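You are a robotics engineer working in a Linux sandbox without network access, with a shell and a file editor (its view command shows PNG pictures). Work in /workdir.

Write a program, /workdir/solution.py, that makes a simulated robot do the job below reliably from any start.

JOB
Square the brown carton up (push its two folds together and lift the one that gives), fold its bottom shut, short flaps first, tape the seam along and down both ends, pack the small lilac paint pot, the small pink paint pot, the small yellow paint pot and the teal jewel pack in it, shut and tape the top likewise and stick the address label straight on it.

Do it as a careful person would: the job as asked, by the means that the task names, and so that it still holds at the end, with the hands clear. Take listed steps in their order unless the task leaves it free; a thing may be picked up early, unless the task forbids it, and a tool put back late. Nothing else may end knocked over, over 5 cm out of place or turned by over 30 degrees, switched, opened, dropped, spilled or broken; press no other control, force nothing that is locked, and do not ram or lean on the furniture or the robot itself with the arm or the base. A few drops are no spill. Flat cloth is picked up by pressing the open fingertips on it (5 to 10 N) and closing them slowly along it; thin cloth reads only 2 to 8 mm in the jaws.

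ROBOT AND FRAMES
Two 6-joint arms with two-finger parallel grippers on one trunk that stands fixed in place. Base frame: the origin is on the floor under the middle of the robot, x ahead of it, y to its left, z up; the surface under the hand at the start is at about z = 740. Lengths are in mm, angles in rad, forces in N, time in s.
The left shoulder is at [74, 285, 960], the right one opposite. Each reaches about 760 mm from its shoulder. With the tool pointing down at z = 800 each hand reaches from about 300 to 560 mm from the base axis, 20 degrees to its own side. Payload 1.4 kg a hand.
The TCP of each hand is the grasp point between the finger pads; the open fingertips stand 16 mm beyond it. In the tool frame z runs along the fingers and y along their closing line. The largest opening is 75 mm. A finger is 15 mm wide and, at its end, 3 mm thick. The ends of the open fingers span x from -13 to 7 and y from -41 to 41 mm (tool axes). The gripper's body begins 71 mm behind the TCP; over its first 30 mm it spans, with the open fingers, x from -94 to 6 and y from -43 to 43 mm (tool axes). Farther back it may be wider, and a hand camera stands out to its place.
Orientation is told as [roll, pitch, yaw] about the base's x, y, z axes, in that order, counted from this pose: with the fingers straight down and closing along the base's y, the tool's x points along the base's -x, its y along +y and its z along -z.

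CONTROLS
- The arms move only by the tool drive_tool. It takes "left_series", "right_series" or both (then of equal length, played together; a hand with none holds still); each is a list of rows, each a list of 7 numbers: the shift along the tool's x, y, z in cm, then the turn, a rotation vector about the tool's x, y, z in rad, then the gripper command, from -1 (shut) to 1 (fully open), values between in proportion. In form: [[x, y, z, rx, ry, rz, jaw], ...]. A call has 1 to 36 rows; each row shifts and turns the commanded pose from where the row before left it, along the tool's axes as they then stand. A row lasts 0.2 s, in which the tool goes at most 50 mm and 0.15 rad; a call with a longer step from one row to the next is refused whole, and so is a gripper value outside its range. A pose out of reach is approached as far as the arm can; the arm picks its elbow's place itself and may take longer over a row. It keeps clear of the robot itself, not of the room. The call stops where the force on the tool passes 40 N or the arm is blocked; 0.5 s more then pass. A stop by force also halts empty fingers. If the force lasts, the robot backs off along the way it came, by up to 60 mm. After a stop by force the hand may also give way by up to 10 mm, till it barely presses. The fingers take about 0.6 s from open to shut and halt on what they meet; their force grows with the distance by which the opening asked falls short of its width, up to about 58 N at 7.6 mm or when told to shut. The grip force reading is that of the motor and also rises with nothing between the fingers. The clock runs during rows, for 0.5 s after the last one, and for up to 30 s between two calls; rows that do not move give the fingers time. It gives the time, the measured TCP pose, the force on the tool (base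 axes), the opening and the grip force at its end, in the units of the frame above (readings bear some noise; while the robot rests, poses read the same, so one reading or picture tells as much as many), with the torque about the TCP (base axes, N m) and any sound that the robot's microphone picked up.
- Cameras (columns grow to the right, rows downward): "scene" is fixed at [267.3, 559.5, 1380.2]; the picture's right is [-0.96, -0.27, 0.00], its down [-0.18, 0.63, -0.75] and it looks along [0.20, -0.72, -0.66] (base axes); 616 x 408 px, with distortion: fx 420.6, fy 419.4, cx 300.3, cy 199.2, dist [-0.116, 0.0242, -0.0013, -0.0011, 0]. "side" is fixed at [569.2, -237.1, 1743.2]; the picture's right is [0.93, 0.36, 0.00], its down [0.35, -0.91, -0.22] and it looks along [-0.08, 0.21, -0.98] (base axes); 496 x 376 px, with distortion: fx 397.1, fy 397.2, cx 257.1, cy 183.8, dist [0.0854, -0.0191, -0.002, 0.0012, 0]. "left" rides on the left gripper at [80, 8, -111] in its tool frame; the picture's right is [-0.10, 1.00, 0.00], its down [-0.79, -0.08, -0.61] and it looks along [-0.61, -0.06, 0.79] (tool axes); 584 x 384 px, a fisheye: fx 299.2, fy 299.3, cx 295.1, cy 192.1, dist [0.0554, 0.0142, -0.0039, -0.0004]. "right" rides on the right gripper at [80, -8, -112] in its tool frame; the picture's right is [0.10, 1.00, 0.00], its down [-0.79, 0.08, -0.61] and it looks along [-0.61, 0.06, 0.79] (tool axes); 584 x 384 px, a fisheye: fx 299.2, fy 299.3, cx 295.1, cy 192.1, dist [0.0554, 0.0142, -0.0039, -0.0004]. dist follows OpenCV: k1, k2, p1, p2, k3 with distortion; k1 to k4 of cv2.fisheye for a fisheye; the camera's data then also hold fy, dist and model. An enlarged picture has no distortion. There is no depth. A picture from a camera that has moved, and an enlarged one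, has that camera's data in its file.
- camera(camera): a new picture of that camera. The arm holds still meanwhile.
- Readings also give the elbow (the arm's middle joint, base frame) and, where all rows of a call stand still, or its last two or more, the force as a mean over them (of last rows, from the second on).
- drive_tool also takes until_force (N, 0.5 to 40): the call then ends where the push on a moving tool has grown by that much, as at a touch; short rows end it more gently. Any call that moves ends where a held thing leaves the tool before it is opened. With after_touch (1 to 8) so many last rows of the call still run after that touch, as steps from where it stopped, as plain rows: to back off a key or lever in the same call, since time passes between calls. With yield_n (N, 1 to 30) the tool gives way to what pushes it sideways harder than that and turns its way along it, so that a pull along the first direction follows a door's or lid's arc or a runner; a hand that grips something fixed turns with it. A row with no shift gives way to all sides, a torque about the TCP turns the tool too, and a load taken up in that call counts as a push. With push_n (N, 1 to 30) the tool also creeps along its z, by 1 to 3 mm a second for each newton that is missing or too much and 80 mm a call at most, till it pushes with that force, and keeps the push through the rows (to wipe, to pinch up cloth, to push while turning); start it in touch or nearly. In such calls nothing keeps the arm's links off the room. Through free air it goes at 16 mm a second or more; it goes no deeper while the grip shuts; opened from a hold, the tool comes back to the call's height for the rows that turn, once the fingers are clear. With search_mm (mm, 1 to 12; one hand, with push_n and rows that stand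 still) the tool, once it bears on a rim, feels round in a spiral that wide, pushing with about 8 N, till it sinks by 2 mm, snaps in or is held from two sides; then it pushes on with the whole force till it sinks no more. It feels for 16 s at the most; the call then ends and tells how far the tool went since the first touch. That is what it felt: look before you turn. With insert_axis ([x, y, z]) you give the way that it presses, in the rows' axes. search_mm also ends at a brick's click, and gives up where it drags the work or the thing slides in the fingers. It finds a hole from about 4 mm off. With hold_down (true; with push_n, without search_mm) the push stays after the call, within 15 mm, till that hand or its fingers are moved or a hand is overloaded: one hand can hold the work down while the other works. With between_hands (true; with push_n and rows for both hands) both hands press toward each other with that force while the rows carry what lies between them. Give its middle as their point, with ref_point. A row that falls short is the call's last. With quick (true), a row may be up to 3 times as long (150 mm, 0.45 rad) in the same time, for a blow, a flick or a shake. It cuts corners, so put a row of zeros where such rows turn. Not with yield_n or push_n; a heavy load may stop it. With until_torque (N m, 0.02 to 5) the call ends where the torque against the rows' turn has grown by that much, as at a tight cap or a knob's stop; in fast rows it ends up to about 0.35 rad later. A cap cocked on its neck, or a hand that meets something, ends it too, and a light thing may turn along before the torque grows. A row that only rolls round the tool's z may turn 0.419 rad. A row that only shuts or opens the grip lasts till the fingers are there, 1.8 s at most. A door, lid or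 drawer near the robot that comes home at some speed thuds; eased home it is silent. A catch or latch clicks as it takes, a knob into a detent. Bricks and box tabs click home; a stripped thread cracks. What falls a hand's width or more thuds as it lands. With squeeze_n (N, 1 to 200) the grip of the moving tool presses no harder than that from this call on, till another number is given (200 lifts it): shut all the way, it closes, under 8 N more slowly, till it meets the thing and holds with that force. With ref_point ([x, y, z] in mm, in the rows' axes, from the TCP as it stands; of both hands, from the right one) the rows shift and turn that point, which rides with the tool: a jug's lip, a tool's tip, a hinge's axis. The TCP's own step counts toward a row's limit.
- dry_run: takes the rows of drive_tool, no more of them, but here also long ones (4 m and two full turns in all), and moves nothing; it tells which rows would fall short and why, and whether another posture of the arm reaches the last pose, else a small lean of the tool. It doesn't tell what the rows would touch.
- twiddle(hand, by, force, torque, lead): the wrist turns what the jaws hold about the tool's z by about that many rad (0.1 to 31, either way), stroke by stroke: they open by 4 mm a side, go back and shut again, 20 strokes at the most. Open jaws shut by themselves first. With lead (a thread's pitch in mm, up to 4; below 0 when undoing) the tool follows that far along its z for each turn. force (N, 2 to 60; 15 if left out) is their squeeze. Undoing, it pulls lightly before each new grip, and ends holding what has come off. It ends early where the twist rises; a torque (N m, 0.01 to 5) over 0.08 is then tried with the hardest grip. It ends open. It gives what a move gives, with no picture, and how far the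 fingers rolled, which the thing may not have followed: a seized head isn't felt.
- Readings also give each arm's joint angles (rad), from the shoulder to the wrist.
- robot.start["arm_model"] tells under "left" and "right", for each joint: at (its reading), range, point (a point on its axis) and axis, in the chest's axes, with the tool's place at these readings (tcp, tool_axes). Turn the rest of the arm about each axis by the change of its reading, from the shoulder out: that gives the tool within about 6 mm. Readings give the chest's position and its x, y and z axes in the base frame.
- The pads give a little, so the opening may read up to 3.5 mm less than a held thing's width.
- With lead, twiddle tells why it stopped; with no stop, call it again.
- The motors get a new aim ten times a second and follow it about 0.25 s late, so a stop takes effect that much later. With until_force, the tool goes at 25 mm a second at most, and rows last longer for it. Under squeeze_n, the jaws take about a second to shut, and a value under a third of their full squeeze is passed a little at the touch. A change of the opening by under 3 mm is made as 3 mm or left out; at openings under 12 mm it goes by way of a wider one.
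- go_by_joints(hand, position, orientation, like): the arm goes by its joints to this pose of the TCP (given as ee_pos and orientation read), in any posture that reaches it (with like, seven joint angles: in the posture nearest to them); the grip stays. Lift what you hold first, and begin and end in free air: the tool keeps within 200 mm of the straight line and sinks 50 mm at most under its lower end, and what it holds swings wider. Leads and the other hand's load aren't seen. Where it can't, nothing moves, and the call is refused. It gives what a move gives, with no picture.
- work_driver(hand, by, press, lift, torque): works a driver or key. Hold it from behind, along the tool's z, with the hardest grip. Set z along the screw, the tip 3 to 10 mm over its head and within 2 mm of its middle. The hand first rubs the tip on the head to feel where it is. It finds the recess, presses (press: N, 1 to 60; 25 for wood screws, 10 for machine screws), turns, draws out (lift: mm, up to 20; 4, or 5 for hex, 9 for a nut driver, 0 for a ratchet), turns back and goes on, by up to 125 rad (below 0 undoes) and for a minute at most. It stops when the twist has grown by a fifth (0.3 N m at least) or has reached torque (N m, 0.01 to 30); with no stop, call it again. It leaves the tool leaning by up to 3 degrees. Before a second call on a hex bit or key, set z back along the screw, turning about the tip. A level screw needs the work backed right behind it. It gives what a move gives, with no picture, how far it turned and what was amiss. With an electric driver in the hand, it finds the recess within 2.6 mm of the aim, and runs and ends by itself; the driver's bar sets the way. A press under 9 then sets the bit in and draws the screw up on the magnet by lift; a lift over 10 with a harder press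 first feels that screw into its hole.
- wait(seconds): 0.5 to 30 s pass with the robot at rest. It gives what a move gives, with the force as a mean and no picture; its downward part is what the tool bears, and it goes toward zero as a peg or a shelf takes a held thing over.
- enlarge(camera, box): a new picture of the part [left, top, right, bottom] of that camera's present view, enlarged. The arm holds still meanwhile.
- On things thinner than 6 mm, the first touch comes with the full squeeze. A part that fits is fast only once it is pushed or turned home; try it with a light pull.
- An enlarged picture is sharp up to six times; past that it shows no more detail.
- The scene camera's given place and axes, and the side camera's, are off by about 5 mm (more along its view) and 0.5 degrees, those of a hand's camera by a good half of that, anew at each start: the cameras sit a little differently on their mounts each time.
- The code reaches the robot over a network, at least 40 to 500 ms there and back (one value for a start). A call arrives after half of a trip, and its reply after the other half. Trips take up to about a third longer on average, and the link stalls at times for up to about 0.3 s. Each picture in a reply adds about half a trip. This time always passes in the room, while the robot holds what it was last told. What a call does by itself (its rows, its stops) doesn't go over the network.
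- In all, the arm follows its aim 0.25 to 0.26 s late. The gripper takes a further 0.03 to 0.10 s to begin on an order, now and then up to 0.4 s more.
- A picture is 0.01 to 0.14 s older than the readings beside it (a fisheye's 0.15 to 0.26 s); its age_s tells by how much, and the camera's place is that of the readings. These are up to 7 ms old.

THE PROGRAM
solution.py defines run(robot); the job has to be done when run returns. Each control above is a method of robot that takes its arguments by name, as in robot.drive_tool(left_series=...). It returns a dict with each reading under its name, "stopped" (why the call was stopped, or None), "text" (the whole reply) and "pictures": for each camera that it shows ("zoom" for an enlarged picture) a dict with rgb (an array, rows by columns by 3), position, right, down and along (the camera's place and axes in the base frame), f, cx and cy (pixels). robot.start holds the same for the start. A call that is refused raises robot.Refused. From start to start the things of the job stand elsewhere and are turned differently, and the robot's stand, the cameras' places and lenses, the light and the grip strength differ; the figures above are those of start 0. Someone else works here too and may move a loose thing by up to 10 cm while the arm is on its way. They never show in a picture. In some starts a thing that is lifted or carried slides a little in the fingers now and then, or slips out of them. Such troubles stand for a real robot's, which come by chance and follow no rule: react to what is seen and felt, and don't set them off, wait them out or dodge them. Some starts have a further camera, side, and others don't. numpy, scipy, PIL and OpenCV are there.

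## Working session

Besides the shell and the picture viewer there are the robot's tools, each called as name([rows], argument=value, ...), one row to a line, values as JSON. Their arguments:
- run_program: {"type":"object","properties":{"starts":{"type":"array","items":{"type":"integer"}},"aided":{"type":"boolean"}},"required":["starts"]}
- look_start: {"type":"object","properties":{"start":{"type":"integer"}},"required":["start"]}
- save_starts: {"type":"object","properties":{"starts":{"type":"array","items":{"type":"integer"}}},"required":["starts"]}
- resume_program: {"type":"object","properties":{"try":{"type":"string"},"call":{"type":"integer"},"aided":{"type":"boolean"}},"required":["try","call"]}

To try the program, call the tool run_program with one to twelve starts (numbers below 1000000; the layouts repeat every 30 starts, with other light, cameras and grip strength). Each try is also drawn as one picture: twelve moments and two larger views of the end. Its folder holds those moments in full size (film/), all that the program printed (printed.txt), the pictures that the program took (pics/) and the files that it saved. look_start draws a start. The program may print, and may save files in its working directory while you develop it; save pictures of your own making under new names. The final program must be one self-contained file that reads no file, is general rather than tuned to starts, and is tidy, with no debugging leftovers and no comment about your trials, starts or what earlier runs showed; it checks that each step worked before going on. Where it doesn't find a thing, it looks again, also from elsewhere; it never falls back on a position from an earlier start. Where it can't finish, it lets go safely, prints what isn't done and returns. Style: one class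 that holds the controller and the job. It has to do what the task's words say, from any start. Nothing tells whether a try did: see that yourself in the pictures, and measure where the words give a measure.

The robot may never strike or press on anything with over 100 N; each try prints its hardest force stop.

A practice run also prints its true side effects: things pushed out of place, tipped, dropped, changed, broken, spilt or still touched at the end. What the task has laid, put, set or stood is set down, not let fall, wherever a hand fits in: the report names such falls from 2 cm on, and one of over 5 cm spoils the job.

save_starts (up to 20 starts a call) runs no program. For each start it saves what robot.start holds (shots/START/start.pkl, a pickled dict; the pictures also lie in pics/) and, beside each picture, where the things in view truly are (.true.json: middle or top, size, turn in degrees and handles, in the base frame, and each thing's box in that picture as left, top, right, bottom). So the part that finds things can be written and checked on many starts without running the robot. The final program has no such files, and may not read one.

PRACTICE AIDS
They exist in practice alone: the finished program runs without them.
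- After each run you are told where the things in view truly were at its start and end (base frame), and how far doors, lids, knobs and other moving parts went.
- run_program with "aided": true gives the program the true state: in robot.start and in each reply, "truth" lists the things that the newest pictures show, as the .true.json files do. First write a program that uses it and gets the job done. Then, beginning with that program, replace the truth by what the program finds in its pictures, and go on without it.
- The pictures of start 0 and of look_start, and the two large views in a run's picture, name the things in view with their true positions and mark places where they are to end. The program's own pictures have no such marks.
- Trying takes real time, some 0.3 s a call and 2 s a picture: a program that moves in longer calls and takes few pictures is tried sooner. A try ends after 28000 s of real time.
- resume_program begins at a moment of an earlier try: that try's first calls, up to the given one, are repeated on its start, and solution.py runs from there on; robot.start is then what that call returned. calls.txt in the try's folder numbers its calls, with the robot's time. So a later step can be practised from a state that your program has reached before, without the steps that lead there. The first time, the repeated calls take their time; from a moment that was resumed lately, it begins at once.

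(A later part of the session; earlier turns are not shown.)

```bash
cd /workdir; cat src/a_math.py src/b_const.py
```

```text
"""Erects, tapes, packs and labels a slotted carton with two soft six-joint arms.

Lengths are in mm, forces in N; angles are in rad unless they go through deg(), turn() or aim().
Poses are (position, rotation) pairs in the true base frame: the arms' joint offsets and flex are
measured with the hand cameras at the start and are taken out in the motion layer.
"""
import itertools
import math
from collections import namedtuple

import cv2
import numpy as np
from scipy import ndimage, optimize, sparse, spatial
from scipy.spatial.transform import Rotation

# ---------------------------------------------------------------- geometry

deg = math.radians


def vec(*v):
    return np.array(v if len(v) > 1 else v[0], float)


def norm(v):
    return np.linalg.norm(v, axis=-1)


def unit(v):
    return vec(v) / norm(vec(v))[..., None]


def rot(v):
    return Rotation.from_rotvec(vec(v)).as_matrix()


def rot_vector(R):
    return Rotation.from_matrix(R).as_rotvec()


def turn(axis, degrees):
    """Rotation about the x, y or z axis."""
    c, s = math.cos(deg(degrees)), math.sin(deg(degrees))
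    return vec({'x': [[1, 0, 0], [0, c, -s], [0, s, c]], 'y': [[c, 0, s], [0, 1, 0], [-s, 0, c]],
                'z': [[c, -s, 0], [s, c, 0], [0, 0, 1]]}[axis])


def heading(degrees):
    return vec(math.cos(deg(degrees)), math.sin(deg(degrees)), 0)


def bearing(v):
    return math.degrees(math.atan2(v[1], v[0]))


def wrap(degrees, period=360):
    return (degrees + period / 2) % period - period / 2


def skew(v):
    return np.cross(np.eye(3), v[..., None, :])


UP = vec(0, 0, 1)
FINGERS_DOWN = np.diag([-1., 1, -1])


def aim(azimuth, tilt, roll=0):
    """Tool axes with the fingers tilted from straight down toward the azimuth."""
    return turn('z', azimuth) @ turn('y', -tilt) @ FINGERS_DOWN @ turn('z', roll)


def lean(azimuth, sideways, tilt):
    """Like aim(), with the fingers also leaning to the left of the azimuth."""
    return turn('z', azimuth) @ turn('x', sideways) @ aim(0, tilt)


# ---------------------------------------------------------------- the arms

HANDS = ('left', 'right')
SIDE = {'left': 1, 'right': -1}
BASE = {h: vec(60, 300 * SIDE[h], 960) for h in HANDS}
Q_MIN = vec(-2.583, -1.536, 0.035, -1.536, 0.035, -2.059)
Q_MAX = vec(3.019, 2.059, 3.054, 1.536, 3.107, 2.059)
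GAIN = vec(80, 80, 80, 10, 10, 10)                      # servo stiffness, N m / rad
FRICTION = vec(.007, .016, .018, .015, .012, .009)      # rad by which a joint trails its aim
FLEX = np.radians([.03, .03, .03, .3, .3, .3])          # rad / N m that the readings miss
PLAY = deg(.22)                                         # backlash, taken up by the load
LINK_TO_TOOL = vec([[0, 0, 1], [0, 1, 0], [-1, 0, 0]])
Chain = namedtuple('Chain', 'p R origins axes')
Way = namedtuple('Way', 'p R jaw force', defaults=(None, None, None, None))


def chain(hand, q):
    """Forward kinematics: the tool pose, and a point and the axis of each joint."""
    s, d = -SIDE[hand], np.degrees(q)
    base = BASE[hand]
    R1 = turn('z', s * d[0])
    shoulder = base + R1 @ vec(20, 0, 0)
    elbow = shoulder + R1 @ turn('y', d[1]) @ vec(0, 0, 264)
    wrist = elbow + R1 @ turn('y', d[1] + d[2] - 90) @ vec(245, 0, 60)
    R4 = R1 @ turn('y', d[1] + d[2] + d[3] - 90)
    swivel = wrist + R4 @ vec(74, 0, 0)
    R6 = R4 @ turn('z', s * (90 - d[4])) @ turn('x', s * d[5])
    return Chain(swivel + R6 @ vec(166.3, 0, -44), R6 @ LINK_TO_TOOL,
                 vec(base, shoulder, elbow, wrist, swivel, swivel),
                 vec(s * UP, R1[:, 1], R1[:, 1], R1[:, 1], -s * R4[:, 2], s * R6[:, 0]))


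def inverse(hand, p, R):
    """Inverse kinematics: the joints and their margin to the limits (negative if out of reach)."""
    s = -SIDE[hand]
    w = p + R @ vec(-44, 0, -166.3) - BASE[hand]
    yaw = math.atan2(w[1], w[0])
    M = turn('z', -math.degrees(yaw)) @ R @ LINK_TO_TOOL.T
    pitch = math.atan2(-M[2, 0], M[0, 0])
    pitch += 2 * math.pi * (pitch < -math.pi / 2)
    x, z = math.hypot(w[0], w[1]) - 20 - 74 * math.cos(pitch), w[2] + 74 * math.sin(pitch)
    span, upper, fore = math.hypot(x, z), 264, math.hypot(245, 60)
    lean = math.atan2(x, z) - math.acos(min(1, (upper ** 2 + span ** 2 - fore ** 2) / (2 * upper * span)))
    droop = math.atan2(upper * math.cos(lean) - z, x - upper * math.sin(lean)) + math.atan2(60, 245)
    q = vec(s * yaw, lean, droop - lean + math.pi / 2, pitch - droop,
            math.pi / 2 - s * math.asin(max(-1, min(1, M[1, 0]))), s * math.atan2(-M[1, 2], M[1, 1]))
    return q, min((q - Q_MIN).min(), (Q_MAX - q).min(), (upper + fore - span) / 100)


def joint_torque(c, point, force, joints=6):
    """Torques (N m) with which the first joints exert a force at a point."""
    return (c.axes * np.cross(point - c.origins, force)).sum(1) / 1000 * (np.arange(6) < joints)


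def own_weight(c):
    o = c.origins
    masses = (((o[1] + o[2]) / 2, 14.4, 2), ((o[2] + o[3]) / 2, 9.6, 3), (o[4], 8.5, 4),
              (c.p + c.R @ vec(-27, 0, -98), 8.3, 6))
    return sum(joint_torque(c, point, weight * UP, joints) for point, weight, joints in masses)


def beads(radius, *corners, gap=18):
    """Spheres (x, y, z, radius) strung along a line through the corners."""
    points = np.vstack([np.linspace(a, b, 2 + int(norm(vec(b) - vec(a)) / gap))[:-1]
                        for a, b in zip(corners, corners[1:])] + [corners[-1]])
    return np.c_[points, np.full(len(points), radius)]


FINGER = np.vstack([beads(1, (6, 1.5, 15), (6, 8, -10), (6, 29, -50), (-50, 29, -50), (-3, 1.5, 15)),
                    beads(1, (-3, 1.5, 15), (-50, 1.5, -35), (-94, 1.5, -49), (-94, 14, -55))])
PALM = np.vstack([beads(12, (-5, 34, -74), (-83, 34, -74), (-83, -34, -74), (-5, -34, -74), (-5, 34, -74)),
                  beads(15, (-80, 0, -74), (-80, 0, -102)), beads(30, (-46, 0, -100), (-46, 0, -175), gap=30),
                  beads(6, (0, 0, -122), (70, 0, -122), gap=10), beads(16, (86, -6, -123), (86, 6, -123))])


def body(c, jaw, load=None):
    """Spheres that cover an arm from the elbow on, with what it holds (given in tool axes)."""
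    finger = FINGER + vec(0, jaw / 2, 0, 0)
    hand = np.vstack([finger, finger * vec(1, -1, 1, 1), PALM] + ([] if load is None else [load]))
    o, axis = c.origins, np.cross(c.origins[4] - c.origins[3], c.axes[3]) / 74
    share = np.linspace(0, 1, 8)[:, None]
    arm = np.vstack([o[2] + (o[3] - o[2]) * share, (o[3] + o[4]) / 2 + axis * 20, o[4], o[4] + axis * 55])
    return np.vstack([np.c_[c.p + hand[:, :3] @ c.R.T, hand[:, 3]], np.c_[arm, np.full(len(arm), 38)]])


Block = namedtuple('Block', 'centre R half')


def block(origin, R, low, high):
    return Block(origin + R @ (vec(low) + vec(high)) / 2, R, (vec(high) - vec(low)) / 2)


def clearance(spheres, thing):
    """How far each sphere keeps off a block."""
    beyond = abs((spheres[..., :3] - thing.centre) @ thing.R) - thing.half
    return norm(np.maximum(beyond, 0)) + np.minimum(beyond.max(-1), 0) - spheres[..., 3]


# ---------------------------------------------------------------- pictures

TABLE = 740.0


View = namedtuple('View', 'name rgb at R f centre dist fisheye')


def make_view(name, pic):
    return View(name, pic['rgb'], vec(pic['position']), np.c_[pic['right'], pic['down'], pic['along']],
                vec(pic['f'], pic.get('fy', pic['f'])), vec(pic['cx'], pic['cy']),
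                vec(pic.get('dist', np.zeros(5))), pic.get('model') == 'fisheye')


def distort(d, xy):
    x, y = xy[..., 0], xy[..., 1]
    r2 = np.minimum(x * x + y * y, 2)
    k = 1 + r2 * (d[0] + r2 * (d[1] + r2 * d[4]))
    return np.stack([x * k + 2 * d[2] * x * y + d[3] * (r2 + 2 * x * x),
                     y * k + d[2] * (r2 + 2 * y * y) + 2 * d[3] * x * y], -1)


def bulge(d, angle):
    a2 = np.minimum(angle * angle, 2.5)
    return 1 + a2 * (d[0] + a2 * (d[1] + a2 * (d[2] + a2 * d[3])))


def project(view, points):
    """Pixels of points (any leading shape)."""
    v = (vec(points) - view.at) @ view.R
    if view.fisheye:
        r = norm(v[..., :2]) + 1e-9
        angle = np.arctan2(r, v[..., 2])
        xy = v[..., :2] * (angle * bulge(view.dist, angle) / r)[..., None]
    else:
        xy = distort(view.dist, np.clip(v[..., :2] / np.maximum(v[..., 2:], 1), -3, 3))
    return view.centre + view.f * xy


def sight(view, pixels):
    """Unit rays of pixels in the camera's axes."""
    xy = (vec(pixels) - view.centre) / view.f
    if view.fisheye:
        angle = r = norm(xy) + 1e-9
        for _ in range(10):
            angle = r / bulge(view.dist, angle)
        return np.concatenate([xy * (np.sin(angle) / r)[..., None], np.cos(angle)[..., None]], -1)
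    plain = xy
    for _ in range(15):
        plain = plain + xy - distort(view.dist, plain)
    return unit(np.concatenate([plain, np.ones_like(plain[..., :1])], -1))


def grid(origin, across, down, width, height):
    """Points of a raster on a plane, as rows by columns by 3."""
    u, v = np.meshgrid(np.arange(int(width)), np.arange(int(height)))
    return origin + u[..., None] * across + v[..., None] * down


def lookup(image, pixels, mode=cv2.INTER_LINEAR):
    return cv2.remap(image, pixels.astype(np.float32), None, mode)


def disc(radius):
    return cv2.getStructuringElement(cv2.MORPH_ELLIPSE, (2 * radius + 1,) * 2)


# ---------------------------------------------------------------- hands and things

OPEN = 75.0
FINGERTIPS = vec([7, -38.5, 15.3], [7, 38.5, 15.3])     # as a hand camera sees the open ones
TIP_CORNERS = vec([(x, y, 16) for x in (-4, 7) for y in (-2.5, 2.5)])
CHEST = block(np.zeros(3), np.eye(3), (-200, -440, 780), (168, 440, 865))
SHOULDER = {h: block(BASE[h], np.eye(3), (-52, -52, -100), (52, 52, 70)) for h in HANDS}
PARK = {h: Way(vec(215, 385 * SIDE[h], 1020), aim(0, 12)) for h in HANDS}
SURVEY = {
    'left': [[.43, .52, 1.35, .71, 2.29, -.28], [.65, -.37, 2.29, .6, 2.1, -1.39],
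             [.18, .41, 2.66, -1.34, 1.64, -1.84], [-.17, -.12, 1.73, 1.08, 1.18, .99],
             [.74, -.3, 2.6, .19, 2.13, 1.3], [-.15, .57, 2.24, -.96, .66, 1.5],
             [-.41, -.43, 2.53, .67, .66, -.94], [-.28, .81, 1.29, .96, .31, -.84]],
    'right': [[-.17, .23, 2.06, .7, .53, .36], [.07, .01, 2.75, -.88, .53, 1.69],
              [.59, -.4, 2.08, .74, 1.48, 1.54], [0, 1, .95, 1.09, .37, .18],
              [-.43, -.14, 2.86, -.68, .49, -1.89], [.83, -.01, 2.78, -.66, 2.13, -1.55],
              [-.12, -.2, 1.81, 1.11, 1.12, -1.8], [.4, .47, 1.1, .95, 1.68, -.52]]}
# Spread of the errors: shift and turn of a fixed camera or an arm's base; for an arm also its
# joint offsets and the shift and turn of its camera.
HAND_SPREAD = vec([6] * 3 + [.008, .008, .002] + [.015] * 3 + [.04] * 3 + [3] * 3 + [.005] * 3)
FIXED_SPREAD = vec([7] * 3 + [.009] * 3)


class Trouble(Exception):
    """A step cannot be done."""
```

```bash
cd /workdir; cat src/c_motion.py; cat dev/tail.py; cat x/gunlib.py
```

```text
class Packer:
    """The controller and the job."""

    def __init__(self, robot):
        self.robot = robot
        self.reply = robot.start
        self.fixed = [name for name in robot.start['pictures'] if name not in HANDS]
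        self.error = {name: np.zeros(18 if name in HANDS else 6) for name in (*HANDS, *self.fixed)}
        self.mount, self.clear, self.command, self.goal, self.bias = {}, {}, {}, {}, {}
        self.load = dict.fromkeys(HANDS)
        self.contact = dict.fromkeys(HANDS, 10 * UP)
        self.cargo = dict.fromkeys(HANDS)
        self.things = {}
        for hand in HANDS:
            p, R = self.reading(hand)
            view = make_view(hand, robot.start['pictures'][hand])
            self.mount[hand] = (view.at - p) @ R, R.T @ view.R
            self.goal[hand] = Way(jaw=OPEN)
            self.adopt(hand)

    # ------------------------------------------------------------ motion

    def call(self, control, **arguments):
        reply = getattr(self.robot, control)(**arguments)
        if 'left_ee_pos' in reply:
            self.reply = reply
        return reply

    def reading(self, hand):
        angles = Rotation.from_euler('xyz', self.reply[hand + '_orientation'])
        return vec(self.reply[hand + '_ee_pos']), angles.as_matrix() @ FINGERS_DOWN

    def width(self, hand):
        return self.reply[hand + '_width']

    def joints(self, hand):
        """The joints as read, and the torques that they bear."""
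        q = inverse(hand, *self.reading(hand))[0]
        beyond = inverse(hand, *self.command[hand])[0] - q
        return q, own_weight(chain(hand, q)) + GAIN * (beyond - np.clip(beyond, -FRICTION, FRICTION) * .7)

    @staticmethod
    def deviation(error, torque):
        """True joint angles less those read."""
        return error[6:12] - FLEX * torque - PLAY * np.tanh(torque / GAIN / .01)

    def true_pose(self, hand, joints, error):
        p, R = chain(hand, joints[0] + self.deviation(error, joints[1]))[:2]
        return BASE[hand] + error[:3] + rot(error[3:6]) @ (p - BASE[hand]), rot(error[3:6]) @ R

    def pose(self, hand):
        return self.true_pose(hand, self.joints(hand), self.error[hand])

    def solve(self, hand, pose):
        """The true joint angles for a pose, and their margin."""
        shift, tilt = self.error[hand][:3], rot(self.error[hand][3:6])
        return inverse(hand, BASE[hand] + (pose[0] - BASE[hand] - shift) @ tilt, tilt.T @ pose[1])

    def adopt(self, hand):
        """Take the place where a hand stands as its goal."""
        self.command[hand] = self.reading(hand)
        self.bias[hand] = np.zeros(6)
        self.goal[hand] = Way(*self.pose(hand), self.goal[hand].jaw, np.zeros(3))

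    def order(self, hand, q, bias, force):
        """The pose to command so that the arm truly stands at q while it exerts the force."""
        c = chain(hand, q)
        torque = joint_torque(c, c.p + c.R @ self.contact[hand], force)
        if self.load[hand]:
            weight, centre = self.load[hand]
            torque = torque + joint_torque(c, c.p + c.R @ centre, weight * UP)
        q = q + bias + torque / GAIN - self.deviation(self.error[hand], own_weight(c) + torque)
        return chain(hand, np.clip(q, Q_MIN + .004, Q_MAX - .004))[:2]

    @staticmethod
    def between(hand, a, b, count, by_joints=False):
        """So many even steps from pose a to pose b."""
        shares = np.arange(1, count + 1) / count
        if by_joints:
            qa, qb = inverse(hand, *a[:2])[0], inverse(hand, *b[:2])[0]
            return [chain(hand, qa + (qb - qa) * s)[:2] for s in shares[:-1]] + [tuple(b[:2])]
        w = rot_vector(a[1].T @ b[1])
        return [(a[0] + (b[0] - a[0]) * s, a[1] @ rot(w * s)) for s in shares]

    @staticmethod
    def stride(a, b, step, swing):
        return max(norm(b[0] - a[0]) / step, norm(rot_vector(a[1].T @ b[1])) / swing)

    def move(self, left=None, right=None, step=25, swing=.1, by_joints=False, hold=0, **options):
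        """Lead the hands together through their waypoints; returns why they stopped, if they did."""
        routes = {h: w if isinstance(w, list) else [w] for h, w in zip(HANDS, (left, right)) if w is not None}
        paths = {h: [self.goal[h]] for h in routes}
        for i in range(max(map(len, routes.values()))):
            ends = {h: Way(*(old if new is None else new
                             for new, old in zip(Way(*route[min(i, len(route) - 1)]), paths[h][-1])))
                    for h, route in routes.items()}
            count = max(1, *(math.ceil(norm(ends[h].force - paths[h][-1].force) / 3) for h in routes))
            while True:
                legs = {h: self.between(h, paths[h][-1], ends[h], count, by_joints) for h in routes}
                excess = max(self.stride(a, b, step, swing)
                             for h in routes for a, b in zip([paths[h][-1]] + legs[h], legs[h]))
                if excess <= 1.001:
                    break
                count = max(count + 1, int(count * excess))
            for h in routes:
                forces = np.linspace(paths[h][-1].force, ends[h].force, count + 1)[1:]
                paths[h] += [Way(*pose, ends[h].jaw, force) for pose, force in zip(legs[h], forces)]
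        plans = {}
        for h, path in paths.items():
            path += [path[-1]] * hold
            solved = [self.solve(h, way) for way in path]
            if min(margin for _, margin in solved[1:]) < min(solved[0][1], 0) - .06:
                raise Trouble(f'a pose is out of the {h} arm\'s reach')
            bias, plans[h] = self.bias[h], []
            for (before, _), (q, _), way in zip(solved, solved[1:], path[1:]):
                bias = np.clip(bias + 4 * (q - before), np.minimum(bias, -FRICTION), np.maximum(bias, FRICTION))
                plans[h].append((self.order(h, q, bias, way.force), way, bias))
        return self.play(plans, **options)

    def play(self, plans, **options):
        """Send planned commands as rows, in as many calls as they take."""
        rows, states = {h: [] for h in plans}, {h: [] for h in plans}
        now = dict(self.command)
        for steps in zip(*plans.values()):
            count = 1 + int(max(self.stride(now[h], step[0], 49, .147) for h, step in zip(plans, steps)))
            for h, (command, way, bias) in zip(plans, steps):
                for pose in self.between(h, now[h], command, count):
                    p, R = now[h]
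                    rows[h].append(np.r_[(pose[0] - p) @ R / 10, rot_vector(R.T @ pose[1]),
                                         np.clip(2 * way.jaw / OPEN - 1, -1, 1)].tolist())
                    states[h].append((pose, way, bias))
                    now[h] = pose
        for first in range(0, len(rows[h]), 36):
            reply = self.call('drive_tool', **{h + '_series': rows[h][first:first + 36] for h in plans}, **options)
            for h in plans:
                self.command[h], self.goal[h], self.bias[h] = states[h][first:first + 36][-1]
            if reply['stopped'] or 'commanded pose is now' in reply['text'] or 'out of reach' in reply['text']:
                for h in plans:
                    self.adopt(h)
                return reply['stopped'] or 'ended early'
        return None

    def settle(self, *hands, tolerance=1.5, tries=2):
        """Work off what friction leaves between free hands and their goals."""
        for _ in range(tries):
            plans = {}
            for h in hands:
                way, pose = self.goal[h], self.pose(h)
                if self.stride(pose, way, tolerance, .012) > 1:
                    q, bias = self.solve(h, way)[0], self.bias[h]
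                    lack = q - self.solve(h, pose)[0]
                    bias = bias + np.clip(3 * lack, np.minimum(-FRICTION - bias, lack), np.maximum(FRICTION - bias, lack))
                    bias = np.clip(bias, -4 * FRICTION, 4 * FRICTION)
                    plans[h] = [(self.order(h, q, bias, way.force), way, bias)] * 2
            if not plans:
                return
            self.play(plans)

    def swing_to(self, left=None, right=None, hold=0):
        return self.move(left, right, step=45, swing=.14, by_joints=True, hold=hold)

    def gaps(self, hand, q, ignore=(), jaw=None):
        """Room (mm) that a posture leaves to the table, the robot itself and each thing."""
        other = HANDS[hand == 'left']
        own = body(chain(hand, q), self.goal[hand].jaw if jaw is None else jaw, self.cargo[hand])
        gaps = [(own[:, 2] - own[:, 3]).min() - TABLE, clearance(own, CHEST).min() + 14,
                clearance(own[:-11], SHOULDER[hand]).min() + 14]
        if other not in ignore:
            theirs = body(chain(other, self.solve(other, self.goal[other])[0]), self.goal[other].jaw, self.cargo[other])
            gaps.append((spatial.distance.cdist(own[:, :3], theirs[:, :3]) - own[:, 3:] - theirs[:, 3]).min())
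        return vec(gaps + [clearance(own, part).min() for name, parts in self.things.items()
                           if name not in ignore for part in parts])

    def ease(self, hand, ways, ignore=()):
        """The least room that some poses leave, with 0.01 rad to a joint's limit counted as 1 mm."""
        solved = [self.solve(hand, way) for way in ways]
        least = 100 * min(margin for _, margin in solved)
        if least < 0:
            return least - 1000
        return min(least, *(self.gaps(hand, q, ignore, way.jaw).min() for (q, _), way in zip(solved, ways)))

    def route(self, hand, way):
        """Waypoints that lead a hand to a pose round everything known."""
        now = self.goal[hand]
        jaw = max(now.jaw, way.jaw or 0)
        start, end = self.solve(hand, now)[0], self.solve(hand, way)[0]
        need = np.minimum(22, np.minimum(self.gaps(hand, start, jaw=jaw), self.gaps(hand, end, jaw=jaw)) - 3)

        def free(a, b):
            count = 2 + int(abs((b - a) * vec(1, 1, 1, .6, .5, .4)).max() / .03)
            shares = (np.arange(count) * .618 + .5) % 1
            return all((self.gaps(hand, a + (b - a) * s, jaw=jaw) >= need).all() for s in shares)

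        def pose_of(q):
            return Way(*self.true_pose(hand, (q, np.zeros(6)), np.r_[self.error[hand][:6], np.zeros(6)]), way.jaw)

        if free(start, end):
            return [way]
        rng = np.random.default_rng(0)
        seen = [start], [end]
        for k in range(1500):
            middle = (start, end, (start + end) / 2)[k % 3]
            q = np.clip(middle + rng.normal(size=6) * min(.15 + k / 300, .9) + vec(0, -.2, 0, 0, 0, 0), Q_MIN + .1, Q_MAX - .1)
            if (self.gaps(hand, q, jaw=jaw) < need).any():
                continue
            for side in (0, 1):
                if free(seen[side][0], q):
                    for mate in sorted(seen[1 - side], key=lambda m: norm(m - q) + norm(m - seen[1 - side][0]))[:4]:
                        if free(q, mate):
                            vias = (mate, q) if side else (q, mate)
                            return [pose_of(via) for via in vias if via is not start and via is not end] + [way]
                    seen[side].append(q)
        raise Trouble(f'the {hand} arm finds no way round the things on the table')

    def travel(self, hold=0, **ways):
        """Take one hand after the other to its pose."""
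        for hand, way in ways.items():
            for _ in range(3):
                if not self.swing_to(**{hand: self.route(hand, way)}, hold=hold):
                    break
            else:
                raise Trouble(f'the {hand} arm is held up on its way')

    def grip(self, hand, jaw, **options):
        return self.move(**{hand: Way(jaw=jaw)}, hold=4, **options)

    def begin(self):
        """Make the commanded poses known, then clear the table's view."""
        for h in HANDS:
            self.call('go_by_joints', hand=h, position=self.reply[h + '_ee_pos'],
                      orientation=self.reply[h + '_orientation'])
        self.swing_to(**PARK)



# ================================================================ DEV ONLY
import pickle, re, sys, os, time, traceback
np.set_printoptions(precision=1, suppress=True, linewidth=170)
LOG = open('log.txt', 'a')
def log(*a): print(*a, file=LOG, flush=True)
class Dev(Packer):
    n = 0; T = {}; verbose = False
    def call(s, control, **k):
        r = super().call(control, **k); s.n += 1
        s.T = dict(s.T, **{t['name']: t for t in r.get('truth', [])}); s.fresh = {t['name']: t for t in r.get('truth', [])}
        if 'left_ee_pos' in r:
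            notes = [l for l in r['text'].split('\n') if l.strip() and not re.match(r'(t:|left_|right_|chest|left joints|right joints|pictures|hardest|stops so)', l)]
            if notes or r['stopped']: log(f'#{s.n} note:', repr(r['stopped']), *notes)
        return r
    def move(s, left=None, right=None, **k):
        st = super().move(left, right, **k)
        if s.verbose: s.report(*[h for h, w in zip(HANDS, (left, right)) if w is not None])
        return st
    def look(s, name):
        v = super().look(name); os.makedirs('views', exist_ok=True); keep(f'views/{s.n:03d}_{name}', (v, s.fresh)); return v
    def report(s, *hands):
        for h in hands:
            p, R = s.pose(h); log(f'#{s.n}', h[0], 'at', p, 'err', p - s.goal[h].p, 'rot', np.degrees(rot_vector(R @ s.goal[h].R.T)), 'F', vec(s.reply.get(h + '_mean force', s.reply[h + '_ft_force'])), 'w', s.width(h))
    def save(s, name=''):
        d = {k: v for k, v in s.__dict__.items() if k not in ('robot', 'reply')}
        pickle.dump(pack(d), open(f'st_{s.n}.pkl', 'wb')); log('== saved', name, 'at call', s.n, 't', s.reply['t']); print('saved', name, s.n)
    def restore(s, run, n): s.__dict__.update(unpack(pickle.load(open(f'/workdir/runs/{run}/st_{n}.pkl', 'rb'))))
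    def bl(s, *a):
        T = getattr(s, 'fresh', {}); o = ''
        for n, t in sorted(T.items(), key=lambda x: x[0].split()[::-1]):
            if 'now' in t and abs(t['now']) > 1.5 and not (n.endswith('wall') and abs(t['now'] - 90) < 3): o += ' ' + ''.join(w[0] for w in n.split()[2:]).rstrip('f') + '=%d' % t['now']
        t = T.get('brown carton inside'); c = T.get('brown carton')
        log(f'#{s.n}', *a, 'T:', o, t and (t['top'], t['yaw']), c and c.get('tilt'))
def pack(x):
    if isinstance(x, tuple) and hasattr(x, '_fields'): return ('__nt__', type(x).__name__, [pack(v) for v in x])
    if isinstance(x, dict): return {k: pack(v) for k, v in x.items()}
    if isinstance(x, (list, tuple)): return type(x)(pack(v) for v in x)
    return x
def unpack(x):
    if isinstance(x, tuple) and len(x) == 3 and isinstance(x[0], str) and x[0] == '__nt__': return globals()[x[1]](*[unpack(v) for v in x[2]])
    if isinstance(x, dict): return {k: unpack(v) for k, v in x.items()}
    if isinstance(x, (list, tuple)): return type(x)(unpack(v) for v in x)
    return x
def keep(name, x): pickle.dump(pack(x), open(name + '.pkl', 'wb'))
def fetch(f): return unpack(pickle.load(open(f, 'rb')))
def resume(robot, run=None, n=0):
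    s = Dev.__new__(Dev); s.robot = robot; s.reply = robot.start
    s.contact = dict.fromkeys(HANDS, 10 * UP); s.cargo = dict.fromkeys(HANDS); s.things = {}
    if run: s.restore(run, n); return s
    shots, s.mount, s.T, s.fixed = fetch('/workdir/runs/040_start24/shots.pkl'); s.error, s.clear = fetch('/workdir/v/err24.pkl')
    s.command, s.bias, s.load, s.n = {}, {}, dict.fromkeys(HANDS), n; s.goal = {h: Way(jaw=robot.start[h + '_width']) for h in HANDS}
    for h in HANDS:
        s.call('go_by_joints', hand=h, position=s.reply[h + '_ee_pos'], orientation=s.reply[h + '_orientation'])
    for h in HANDS: s.adopt(h)
    return s
def zoom(s, name, P, w=80):
    v = s.__dict__.setdefault('fx', {}).get(name) if name in s.fixed else None
    if v is None: v = s.fx[name] = s.look(name)
    hh, ww = v.rgb.shape[:2]; u, t = project(v, P); u = np.clip(u, w, ww - w); t = np.clip(t, w * hh / ww, hh - w * hh / ww)
    return s.call('enlarge', camera=name, box=[int(u - w), int(t - w * hh / ww), int(u + w), int(t + w * hh / ww)])['pictures']['zoom']
def boxT(s):
    t = s.T.get('brown carton inside'); return vec(t['top']), t['yaw']
def marg(h, ways): return min(inverse(h, w[0], w[1])[1] for w in ways)
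def peek(s, hand, P, d, az, tilt, roll=0):
    "hand pose whose camera has P a little above its picture centre, d away"
    R = aim(az, tilt, roll); o, A = s.mount[hand]
    return Way(vec(P) - R @ (A @ unit(vec(0, -.3, 1))) * d - R @ o, R, OPEN)
def ortho(v, o, G, x0, x1, y0, y1, z, k=.5):
    "plane z of frame (o,G); x to the right, y up; ticks every 10/50"
    im = lookup(v.rgb, project(v, grid(o + G @ vec(x0, y1, z), G[:, 0] * k, -G[:, 1] * k, (x1 - x0) / k, (y1 - y0) / k)), cv2.INTER_CUBIC).copy()
    for x in range(-(-x0 // 10) * 10, x1, 10):
        for y in range(-(-y0 // 10) * 10, y1, 10):
            cv2.circle(im, (int((x - x0) / k), int((y1 - y) / k)), 1 if x % 50 == 0 and y % 50 == 0 else 0, (255, 255, 0), -1)
        if x % 50 == 0: cv2.putText(im, str(x), (int((x - x0) / k) - 8, 10), 0, .33, (255, 255, 255))
    for y in range(-(-y0 // 50) * 50, y1, 50): cv2.putText(im, str(y), (0, int((y1 - y) / k) + 3), 0, .33, (255, 255, 255))
    return im
def show(ims, cols=2, name='a'):
    h, w = max(i.shape[0] for i in ims), max(i.shape[1] for i in ims); W = np.zeros((h * -(-len(ims) // cols), w * cols, 3), np.uint8)
    for k, i in enumerate(ims): W[k // cols * h:k // cols * h + i.shape[0], k % cols * w:k % cols * w + i.shape[1]] = i if i.ndim == 3 else i[..., None]
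    cv2.imwrite(f'/workdir/v/{name}.png', W[:, :, ::-1])
GRIP=vec(-190,33,-4); FLIP=aim(0,0,180)
def gun_axes(travel,lean):
    t=heading(travel); x=-UP*np.cos(deg(lean))-t*np.sin(deg(lean)); z=np.cross(UP,t); return np.c_[x,np.cross(z,x),z]
def gunT(s):
    t=s.T['red tape gun']; G=turn('z',t['yaw']); return vec(t['centre'])+G@vec(141.5,-50,0),G
def gl(s):
    t=s.fresh.get('red tape gun'); log('   gun',t and {k:t[k] for k in t if k in('centre','yaw','tilt','handles')})
def up(w,d): return w._replace(p=w.p+d*UP)
def bar(c,psi,along,az=94,tilt=82,over=22,z=918.7,N=0,lift=0):
    R=aim(az,tilt); P=vec(c[0],c[1],z+lift)+heading(psi)*along+heading(az)*over
    return Way(P-R@vec(7,0,16),R,0,-N*UP)
def roller(P,psi,lean,F=(0,0,0)):
    G=gun_axes(psi,lean); return Way(P+G@GRIP,G@FLIP,0,vec(F))
def inhand(s):
    t=s.fresh.get('red tape gun')
    if t: p,R=s.pose('left'); log('   in hand: centre',(vec(t['centre'])-p)@R,'(48.5 -17 -4) handle',(vec(t['handles'][0])-p)@R,'(-45 0 -4)')
def barway(c,psi,along,a,az=94,tilt=84,N=None,lift=0,over=13):
    R=aim(az,tilt); k=77-76*np.sin(deg(a))+over
    P=vec(c[0],c[1],918.7+76*np.cos(deg(a))+lift)+heading(psi)*along+heading(az)*k/np.sin(deg(az-psi))
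    return Way(P-R@vec(7,0,16),R,0,-UP*(0 if lift else np.interp(a,[47,90],[3,18]) if N is None else N))
def others(s): log('   other',[(n,{k:v for k,v in t.items() if k not in('name','box')}) for n,t in s.fresh.items() if not re.search('pot|pack|carton|gun|label|shirt',n)])
def tipway(P,az,tilt,F=(0,0,0),roll=0):
    R=aim(az,tilt,roll); return Way(vec(P)-R[:,2]*16,R,0,vec(F))
def clear(h,w,B,skip=0):
    sp=body(chain(h,inverse(h,w[0],w[1])[0]),w.jaw or 0); d=np.min([clearance(sp,b) for b in B],0); loc=(sp[:,:3]-w[0])@w[1]
    d[loc[:,2]>16-skip]=999; k=d.argmin(); return '%.0f@%s'%(d[k],loc[k].round().astype(int).tolist())
def tipR(P,R,F=(0,0,0)): return Way(vec(P)-R[:,2]*16,R,0,vec(F))
def world24(s,gun=None):
    I=np.eye(3); B=lambda x,y,a,sx,sy,h: [block(vec(x,y,TABLE),turn('z',a),(-sx/2,-sy/2,0),(sx/2,sy/2,h))]
    s.things.update(lilac=B(312,-321,0,45,45,38),pink=B(469,-315,0,45,45,38),yellow=B(297,-185,0,45,45,38),pack=B(377,-411,26,70,45,26),feeder=B(615,-314,-96,120,145,75),
      wall=[block(np.zeros(3),I,(0,-900,0),(1500,-555,2000))],card=[block(vec(770,60,0),turn('z',-10),(-130,-200,0),(130,200,1000))])
    if gun: s.things['gun']=B(*gun,307,125,58)
def cartonB(c,psi,h): return [block(vec(c[0],c[1],TABLE),turn('z',psi),(-114,-79,0),(114,79,h))]
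def tipgap(s,h,w,B,skip=22):
    sp=body(chain(h,s.solve(h,w)[0]),w.jaw or 0); return min(clearance(sp[(sp[:,:3]-w[0])@w[1][:,2]<16-skip],b).min() for b in B)
```

```bash
cd /workdir; ./build.sh x/flip1.py; cat src/d_calib.py; cat dev/last.sh; cat dev/mock.py; cat build.sh
```

```text
    # ------------------------------------------------------------ calibration

    def snap(self, name):
        """A picture with its camera's place as told, and the joints at that moment."""
        view = make_view(name, self.call('camera', camera=name)['pictures'][name])
        return view, self.joints(name) if name in HANDS else None

    def place(self, shot, error=None):
        """A shot's view with the camera where it truly is."""
        view, joints = shot
        error = self.error[view.name] if error is None else error
        if joints is None:
            return view._replace(at=view.at + error[:3], R=rot(error[3:6]) @ view.R)
        p, R = self.true_pose(view.name, joints, error)
        offset, axes = self.mount[view.name]
        return view._replace(at=p + R @ (offset + error[12:15]), R=R @ rot(error[15:]) @ axes)

    def look(self, name):
        return self.place(self.snap(name))

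    def survey(self):
        """Pictures of the table from the fixed cameras and from many postures of both arms."""
        shots = [self.snap(name) for name in self.fixed]
        for postures in zip(*SURVEY.values()):
            self.swing_to(*(Way(*chain(h, vec(q))[:2], OPEN) for h, q in zip(HANDS, postures)), hold=5)
            shots += [self.snap(h) for h in HANDS]
        return shots

    def find_fingers(self, hand, shots):
        """Note which pixels the open fingers leave clear; returns the rays to their tips."""
        views = [view for view, _ in shots if view.name == hand]
        grey = np.sort([cv2.cvtColor(view.rgb, cv2.COLOR_RGB2GRAY) for view in views], 0)[-2].astype(np.float32)
        own = views[0]._replace(at=self.mount[hand][0], R=self.mount[hand][1])
        rays = []
        for tip in FINGERTIPS:
            points = grid(tip + vec(0, -12, 16), vec(0, .25, 0), vec(0, 0, -.25), 97, 140)
            patch = lookup(grey, project(own, points), cv2.INTER_CUBIC)
            dark, light = np.percentile(patch[-20:], 10), np.median(patch[:60])
            blobs = ndimage.label(patch < (dark + light) / 2)[0]
            finger = blobs == np.bincount(blobs[-1], blobs[-1] > 0).argmax()
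            top = np.argmax(finger.sum(1) >= 4)
            column = np.nonzero(finger[top:top + 8])[1].mean()
            rays.append(sight(own, project(own, points[top, round(column)])))
        blobs = ndimage.label(grey < np.median(grey) * .6)[0]
        fingers = np.isin(blobs, [blobs[tuple(project(own, tip - 25 * UP)[::-1].astype(int))] for tip in FINGERTIPS])
        shadow = np.maximum.accumulate(fingers & (blobs > 0), 0)
        self.clear[hand] = cv2.erode((~shadow).astype(np.uint8), disc(4))
        return vec(rays)

    def features(self, view, plane):
        """Landmarks of a view as they lie on a plane: their points and descriptors."""
        origin, across, down, *_ = plane
        pixels = project(view, grid(*plane))
        grey = lookup(cv2.cvtColor(view.rgb, cv2.COLOR_RGB2GRAY), pixels, cv2.INTER_CUBIC)
        clear = self.clear.get(view.name, np.ones(view.rgb.shape[:2], np.uint8))
        sift = cv2.SIFT_create(contrastThreshold=.015)
        found = sift.detect(grey, cv2.erode(lookup(clear, pixels, cv2.INTER_NEAREST), disc(3)))
        found = list({k.pt: cv2.KeyPoint(*k.pt, k.size, 0, k.response, k.octave) for k in found if k.size < 14}.values())
        if len(found) < 8:
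            return np.zeros((0, 3)), None
        found, descriptors = sift.compute(grey, found)
        uv = vec([k.pt for k in found]) - .25
        return origin + uv[:, :1] * across + uv[:, 1:] * down, descriptors

    def tracks(self, views, plane):
        """Landmarks seen in several views: view index, landmark index and point of each sighting."""
        found = [self.features(view, plane) for view in views]
        first = np.cumsum([0] + [len(points) for points, _ in found])
        flat, links = unit(vec(plane[1:3])).T, [np.zeros((0, 2), int)]
        for (i, (a, da)), (j, (b, db)) in itertools.combinations(enumerate(found), 2):
            if da is None or db is None:
                continue
            pairs = np.array([(m.queryIdx, m.trainIdx) for m, other in cv2.BFMatcher().knnMatch(da, db, k=2)
                              if m.distance < .72 * other.distance and norm(a[m.queryIdx] - b[m.trainIdx]) < 200])
            if len(pairs) >= 8:
                fits = cv2.findHomography(a[pairs[:, 0]] @ flat, b[pairs[:, 1]] @ flat, cv2.RANSAC, 2.5)[1]
                if fits is not None and fits.sum() >= 8:
                    links.append(pairs[fits.ravel() > 0] + first[[i, j]])
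        links = np.vstack(links)
        graph = sparse.coo_matrix((np.ones(len(links)), links.T), (first[-1],) * 2)
        mark = sparse.csgraph.connected_components(graph, directed=False)[1]
        seen_by = np.repeat(np.arange(len(views)), np.diff(first))
        _, pair, repeats = np.unique(mark * len(views) + seen_by, return_inverse=True, return_counts=True)
        good = repeats[pair] == 1
        good &= np.bincount(mark, good)[mark] >= 3
        return seen_by[good], mark[good], np.vstack([points for points, _ in found])[good]

    def adjust(self, shots, tips, planes):
        """Bundle adjustment of the cameras' and joints' errors; returns the landmarks."""
        views = [self.place(shot) for shot in shots]
        parts = [self.tracks(views, plane) for plane in planes]
        seen_by, points = (np.concatenate([part[k] for part in parts]) for k in (0, 2))
        mark = np.unique(np.concatenate([part[1] * len(parts) + k for k, part in enumerate(parts)]), return_inverse=True)[1]
        if len(mark) < 200:
            raise Trouble('the cameras see too little to calibrate the arms')
        rays = np.einsum('nij,ni->nj', vec([v.R for v in views])[seen_by], unit(points - vec([v.at for v in views])[seen_by]))
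        gather = sparse.csr_matrix((np.ones(len(mark)), (mark, np.arange(len(mark)))))
        marks = gather @ points / np.bincount(mark)[:, None]
        spread = np.concatenate([HAND_SPREAD if name in HANDS else FIXED_SPREAD for name in self.error])
        ends = np.cumsum([len(e) for e in self.error.values()])
        span = {name: slice(end - len(e), end) for (name, e), end in zip(self.error.items(), ends)}
        x = np.concatenate(list(self.error.values()))

        def tip_misses(x):
            return np.ravel([unit(FINGERTIPS - self.mount[h][0] - x[span[h]][12:15])
                             - tips[h] @ (rot(x[span[h]][15:]) @ self.mount[h][1]).T for h in HANDS]) / .002

        for round_ in range(14):
            views, slopes = [], np.zeros((len(shots), 6, len(x)))
            for shot, slope in zip(shots, slopes):
                part = span[shot[0].name]
                views.append(self.place(shot, x[part]))
                for k, nudge in enumerate(np.diag(spread[part]) * 1e-3, part.start):
                    other = self.place(shot, x[part] + nudge)
                    slope[:, k] = np.r_[other.at - views[-1].at, rot_vector(other.R @ views[-1].R.T)] * 1e3
            offsets = marks[mark] - vec([v.at for v in views])[seen_by]
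            toward, seen = unit(offsets), np.einsum('nij,nj->ni', vec([v.R for v in views])[seen_by], rays)
            miss = toward - seen
            weight = 150 / np.sqrt(1 + (norm(miss) / max(.002, .1 * .5 ** round_)) ** 2)[:, None, None]
            by_mark = (np.eye(3) - toward[:, :, None] * toward[:, None]) / norm(offsets)[:, None, None] * weight
            by_error = np.concatenate([-by_mark, skew(seen) * weight], 2) @ slopes[seen_by]
            rows = np.concatenate([by_error, miss[:, :, None] * weight], 2)
            own = (gather @ (by_mark.transpose(0, 2, 1) @ by_mark).reshape(len(mark), -1)).reshape(-1, 3, 3)
            mixed = (gather @ (by_mark.transpose(0, 2, 1) @ rows).reshape(len(mark), -1)).reshape(len(marks), 3, -1)
            solved = np.linalg.solve(own + 1e-5 * np.eye(3), mixed)
            at_tips = np.c_[vec([tip_misses(x + d) - tip_misses(x) for d in np.diag(spread) * 1e-3]).T * 1e3, tip_misses(x)]
            rows = np.vstack([rows.reshape(-1, len(x) + 1), at_tips, np.c_[np.eye(len(x)), x / spread]])
            system = rows.T @ rows - np.einsum('nia,nib->ab', mixed, solved)
            change = -np.linalg.solve(system[:-1, :-1], system[:-1, -1])
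            x = x + change * spread
            marks = marks - solved @ np.r_[change, 1]
        self.error = {name: x[part] for name, part in span.items()}
        return marks[gather @ (norm(miss) < .004) >= 3]

    def calibrate(self, shots):
        """Find the errors of the joints and cameras, and the face of the instruction card."""
        tips = {h: self.find_fingers(h, shots) for h in HANDS}
        top = vec(880, 620, TABLE + 8), vec(0, -1.4, 0), vec(-1.4, 0, 0), 800, 480
        middle, facing, size = vec(770, 190, 870), turn('z', 18) @ vec(-.81, 0, .59), vec(1150, 620)
        for _ in range(2):
            across = unit(np.cross(UP, facing)) * 1.3
            down = np.cross(across, facing)
            card = middle - (across * size[0] + down * size[1]) / 2.6, across, down, *size / 1.3
            marks = self.adjust(shots, tips, [top, card])
            high = marks[(marks[:, 2] > TABLE + 40) & (marks[:, 2] < TABLE + 280)]
            if len(high) < 30:
                break
            trios = high[np.random.default_rng(0).integers(len(high), size=(300, 3))]
            normals = unit(np.cross(trios[:, 1] - trios[:, 0], trios[:, 2] - trios[:, 0]) + 1e-6)
            near = abs(normals @ high.T - (normals * trios[:, 0]).sum(1)[:, None]) < 4
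            face = high[near[near.sum(1).argmax()]]
            middle, size = np.percentile(face, (2, 98), 0).mean(0), vec(520, 420)
            facing = np.linalg.svd(face - face.mean(0), full_matrices=False)[2][2]
            facing = facing * np.sign(facing[2])
        self.card = middle, bearing(-facing)
        for h in HANDS:
            self.goal[h] = Way(*self.pose(h), *self.goal[h][2:])

    def shift_world(self, shift, tilt, centre):
        """Move all cameras and both arms together by a small shift and a small turn about the centre."""
        for name, error in self.error.items():
            own = BASE[name] if name in HANDS else vec(self.robot.start['pictures'][name]['position'])
            error[:6] += np.r_[shift + np.cross(tilt, own - centre), tilt]

d=$(ls -d /workdir/runs/* | tail -1); echo $d; cut -c1-${2:-170} $d/log.txt | tail -${1:-40}
"""python3 dev/mock.py [q-left q-right from solution.MOCKPOSE] : ideal robot, reach check only"""
import sys,os,runpy,pickle,traceback,numpy as np
os.makedirs('/tmp/mock',exist_ok=True); os.chdir('/tmp/mock'); open('log.txt','w')
G=runpy.run_path('/workdir/solution.py'); G=G['run'].__globals__; Dev,H,Way=G['Dev'],G['HANDS'],G['Way']
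class Robot:
    start=pickle.load(open('/workdir/shots/%s/start.pkl'%G.get('MOCKSTART',24),'rb')); t=0
    def __getattr__(m,n): return lambda **k: dict(m.start,text='',stopped=None,t=m.t,pictures=dict(m.start['pictures'],zoom=m.start['pictures']['scene']))
R=Robot(); low={}
def play(s,plans,**k):
    for h,p in plans.items():
        s.command[h],s.goal[h],s.bias[h]=p[-1]; m=min(s.solve(h,w)[1] for _,w,_ in p)
        if m<.03: print('low margin',h,round(m,2),[f.lineno for f in traceback.extract_stack() if 'solution' in f.filename][:-2],min((s.solve(h,w) for _,w,_ in p),key=lambda x:x[1])[0].round(2).tolist())
    R.t+=.2*len(p)+.8
Dev.play=play; Dev.pose=lambda s,h: s.goal[h][:2] if s.goal[h].p is not None else G.get('MOCKPOSE',G['PARK'])[h][:2]; Dev.save=lambda s,n='':None; Dev.width=lambda s,h: max(s.goal[h].jaw,G.get('MOCKWIDTH',21.8))
_T=G['Dev'].restore
def restore(s,*a): _T(s,*a); s.T.setdefault('red tape gun',dict(centre=[400,330,769],yaw=5)); s.T.update(G.get('MOCKT',{}))
Dev.restore=restore
try: G['run'](R)
except Exception as e: print([(f.lineno,f.line[:60]) for f in traceback.extract_tb(e.__traceback__) if 'solution' in f.filename],repr(e))
print('sim time',round(R.t))
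#!/bin/bash
# build.sh [experiment.py] : solution.py = src/* (+ dev tail + experiment); dev/S.py = importable copy
cd /workdir
cat src/[a-y]_*.py dev/tail.py > dev/S.py
if [ -n "$1" ]; then cat dev/S.py "$1" > solution.py; else cat src/[a-z]_*.py > solution.py; fi
python3 -m py_compile solution.py
```

resume_program(try="054_start24", call=238, aided=true)

```text
start 24: the program ran to its end; ended at 486 s after 17 calls; force stops 0; side effects: class carton is still touched; class carton back is still touched; class carton back top is still touched; class carton front top is still touched; picture: runs/057_start24/film.png
truly, at the start (base frame, mm): brown carton middle [411.0, 33.0, 742.0], turned -72.0 degrees; small lilac paint pot middle [312.0, -321.0, 759.0], turned 157.0 degrees; brown carton inside top [368.0, 19.0, 818.0], turned -72.0 degrees; small pink paint pot middle [469.0, -315.0, 759.0], turned -79.0 degrees; small yellow paint pot middle [297.0, -185.0, 759.0], turned -104.0 degrees; teal jewel pack middle [377.0, -411.0, 753.0], turned 26.0 degrees; address label middle [601.0, -312.0, 815.0], turned -96.0 degrees; brown carton left bottom flap middle [319.0, 39.0, 748.0], turned to 0.0 degrees (shut 90.0, open 0.0); brown carton front bottom flap middle [326.0, 5.0, 742.0], turned to 0.0 degrees (shut 90.0, open 0.0); brown carton left wall middle [400.0, 66.0, 748.0], turned to 2.0 degrees (shut 90.0, open 0.0); brown carton back bottom flap middle [374.0, -138.0, 751.0], turned to 0.0 degrees (shut 90.0, open 0.0); brown carton right bottom flap middle [388.0, -170.0, 744.0], turned to -0.0 degrees (shut 90.0, open 0.0); brown carton back wall middle [458.0, -110.0, 751.0], turned to 178.0 degrees (shut 90.0, open 0.0);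 brown carton left top flap middle [480.0, 93.0, 748.0], turned to 0.0 degrees (shut 90.0, open 0.0); brown carton front top flap middle [495.0, 61.0, 742.0], turned to 0.0 degrees (shut 90.0, open 0.0); label feeder middle [627.0, -314.0, 777.0], turned -96.0 degrees
truly, at the end (base frame, mm): brown carton middle [343.0, 105.0, 971.0], turned -152.0 degrees; small lilac paint pot middle [312.0, -321.0, 759.0], turned 157.0 degrees; brown carton inside top [380.0, 39.0, 1017.0], turned -152.0 degrees; small pink paint pot middle [469.0, -315.0, 759.0], turned -79.0 degrees; small yellow paint pot middle [297.0, -185.0, 759.0], turned -104.0 degrees; teal jewel pack middle [377.0, -411.0, 753.0], turned 26.0 degrees; address label middle [601.0, -312.0, 815.0], turned -96.0 degrees; brown carton back top flap middle [408.0, -35.0, 885.0], turned to 0.9 degrees (shut 90.0, open 0.0); brown carton back wall middle [410.0, -33.0, 974.0], turned to 92.0 degrees (shut 90.0, open 0.0); brown carton front top flap middle [341.0, 102.0, 883.0], turned to 0.4 degrees (shut 90.0, open 0.0); brown carton front bottom flap middle [362.0, 73.0, 1022.0], turned to 90.5 degrees (shut 90.0, open 0.0); brown carton back bottom flap middle [394.0, 2.0, 1024.0], turned to 90.3 degrees (shut 90.0, open 0.0); brown carton right wall middle [278.0, -16.0, 976.0], turned to 88.0 degrees (shut 90.0, open 0.0); brown carton right top flap middle [276.0, -19.0, 891.0], turned to 0.0 degrees (shut 90.0, open 0.0); brown carton right bottom flap middle [313.0, 2.0, 1021.0], turned to 91.5 degrees (shut 90.0, open 0.0); brown carton left bottom flap middle [442.0, 73.0, 1014.0], turned to 94.4 degrees (shut 90.0, open 0.0)
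truly, parts that move: brown carton left bottom flap turns from 90 (shut) to 0 (open) degrees: 0 at the start, 0 to 94.8 on the way, 94.4 at the end; brown carton front bottom flap turns from 90 (shut) to 0 (open) degrees: 0 at the start, 0 to 90.5 on the way, 90.5 at the end; brown carton left wall turns from 90 (shut) to 0 (open) degrees: 2 at the start, 2 to 2 on the way, 2 at the end; brown carton back bottom flap turns from 90 (shut) to 0 (open) degrees: 0 at the start, 0 to 90.3 on the way, 90.3 at the end; brown carton right bottom flap turns from 90 (shut) to 0 (open) degrees: -0 at the start, -0 to 91.9 on the way, 91.5 at the end; brown carton back wall turns from 90 (shut) to 0 (open) degrees: 178 at the start, 92 to 178 on the way, 92 at the end; brown carton left top flap turns from 90 (shut) to 0 (open) degrees: 0 at the start, 0 to 0 on the way, 0 at the end; brown carton front top flap turns from 90 (shut) to 0 (open) degrees: 0 at the start, 0 to 1 on the way, 0.4 at the end
saved beside 245
saved hanging 255
```

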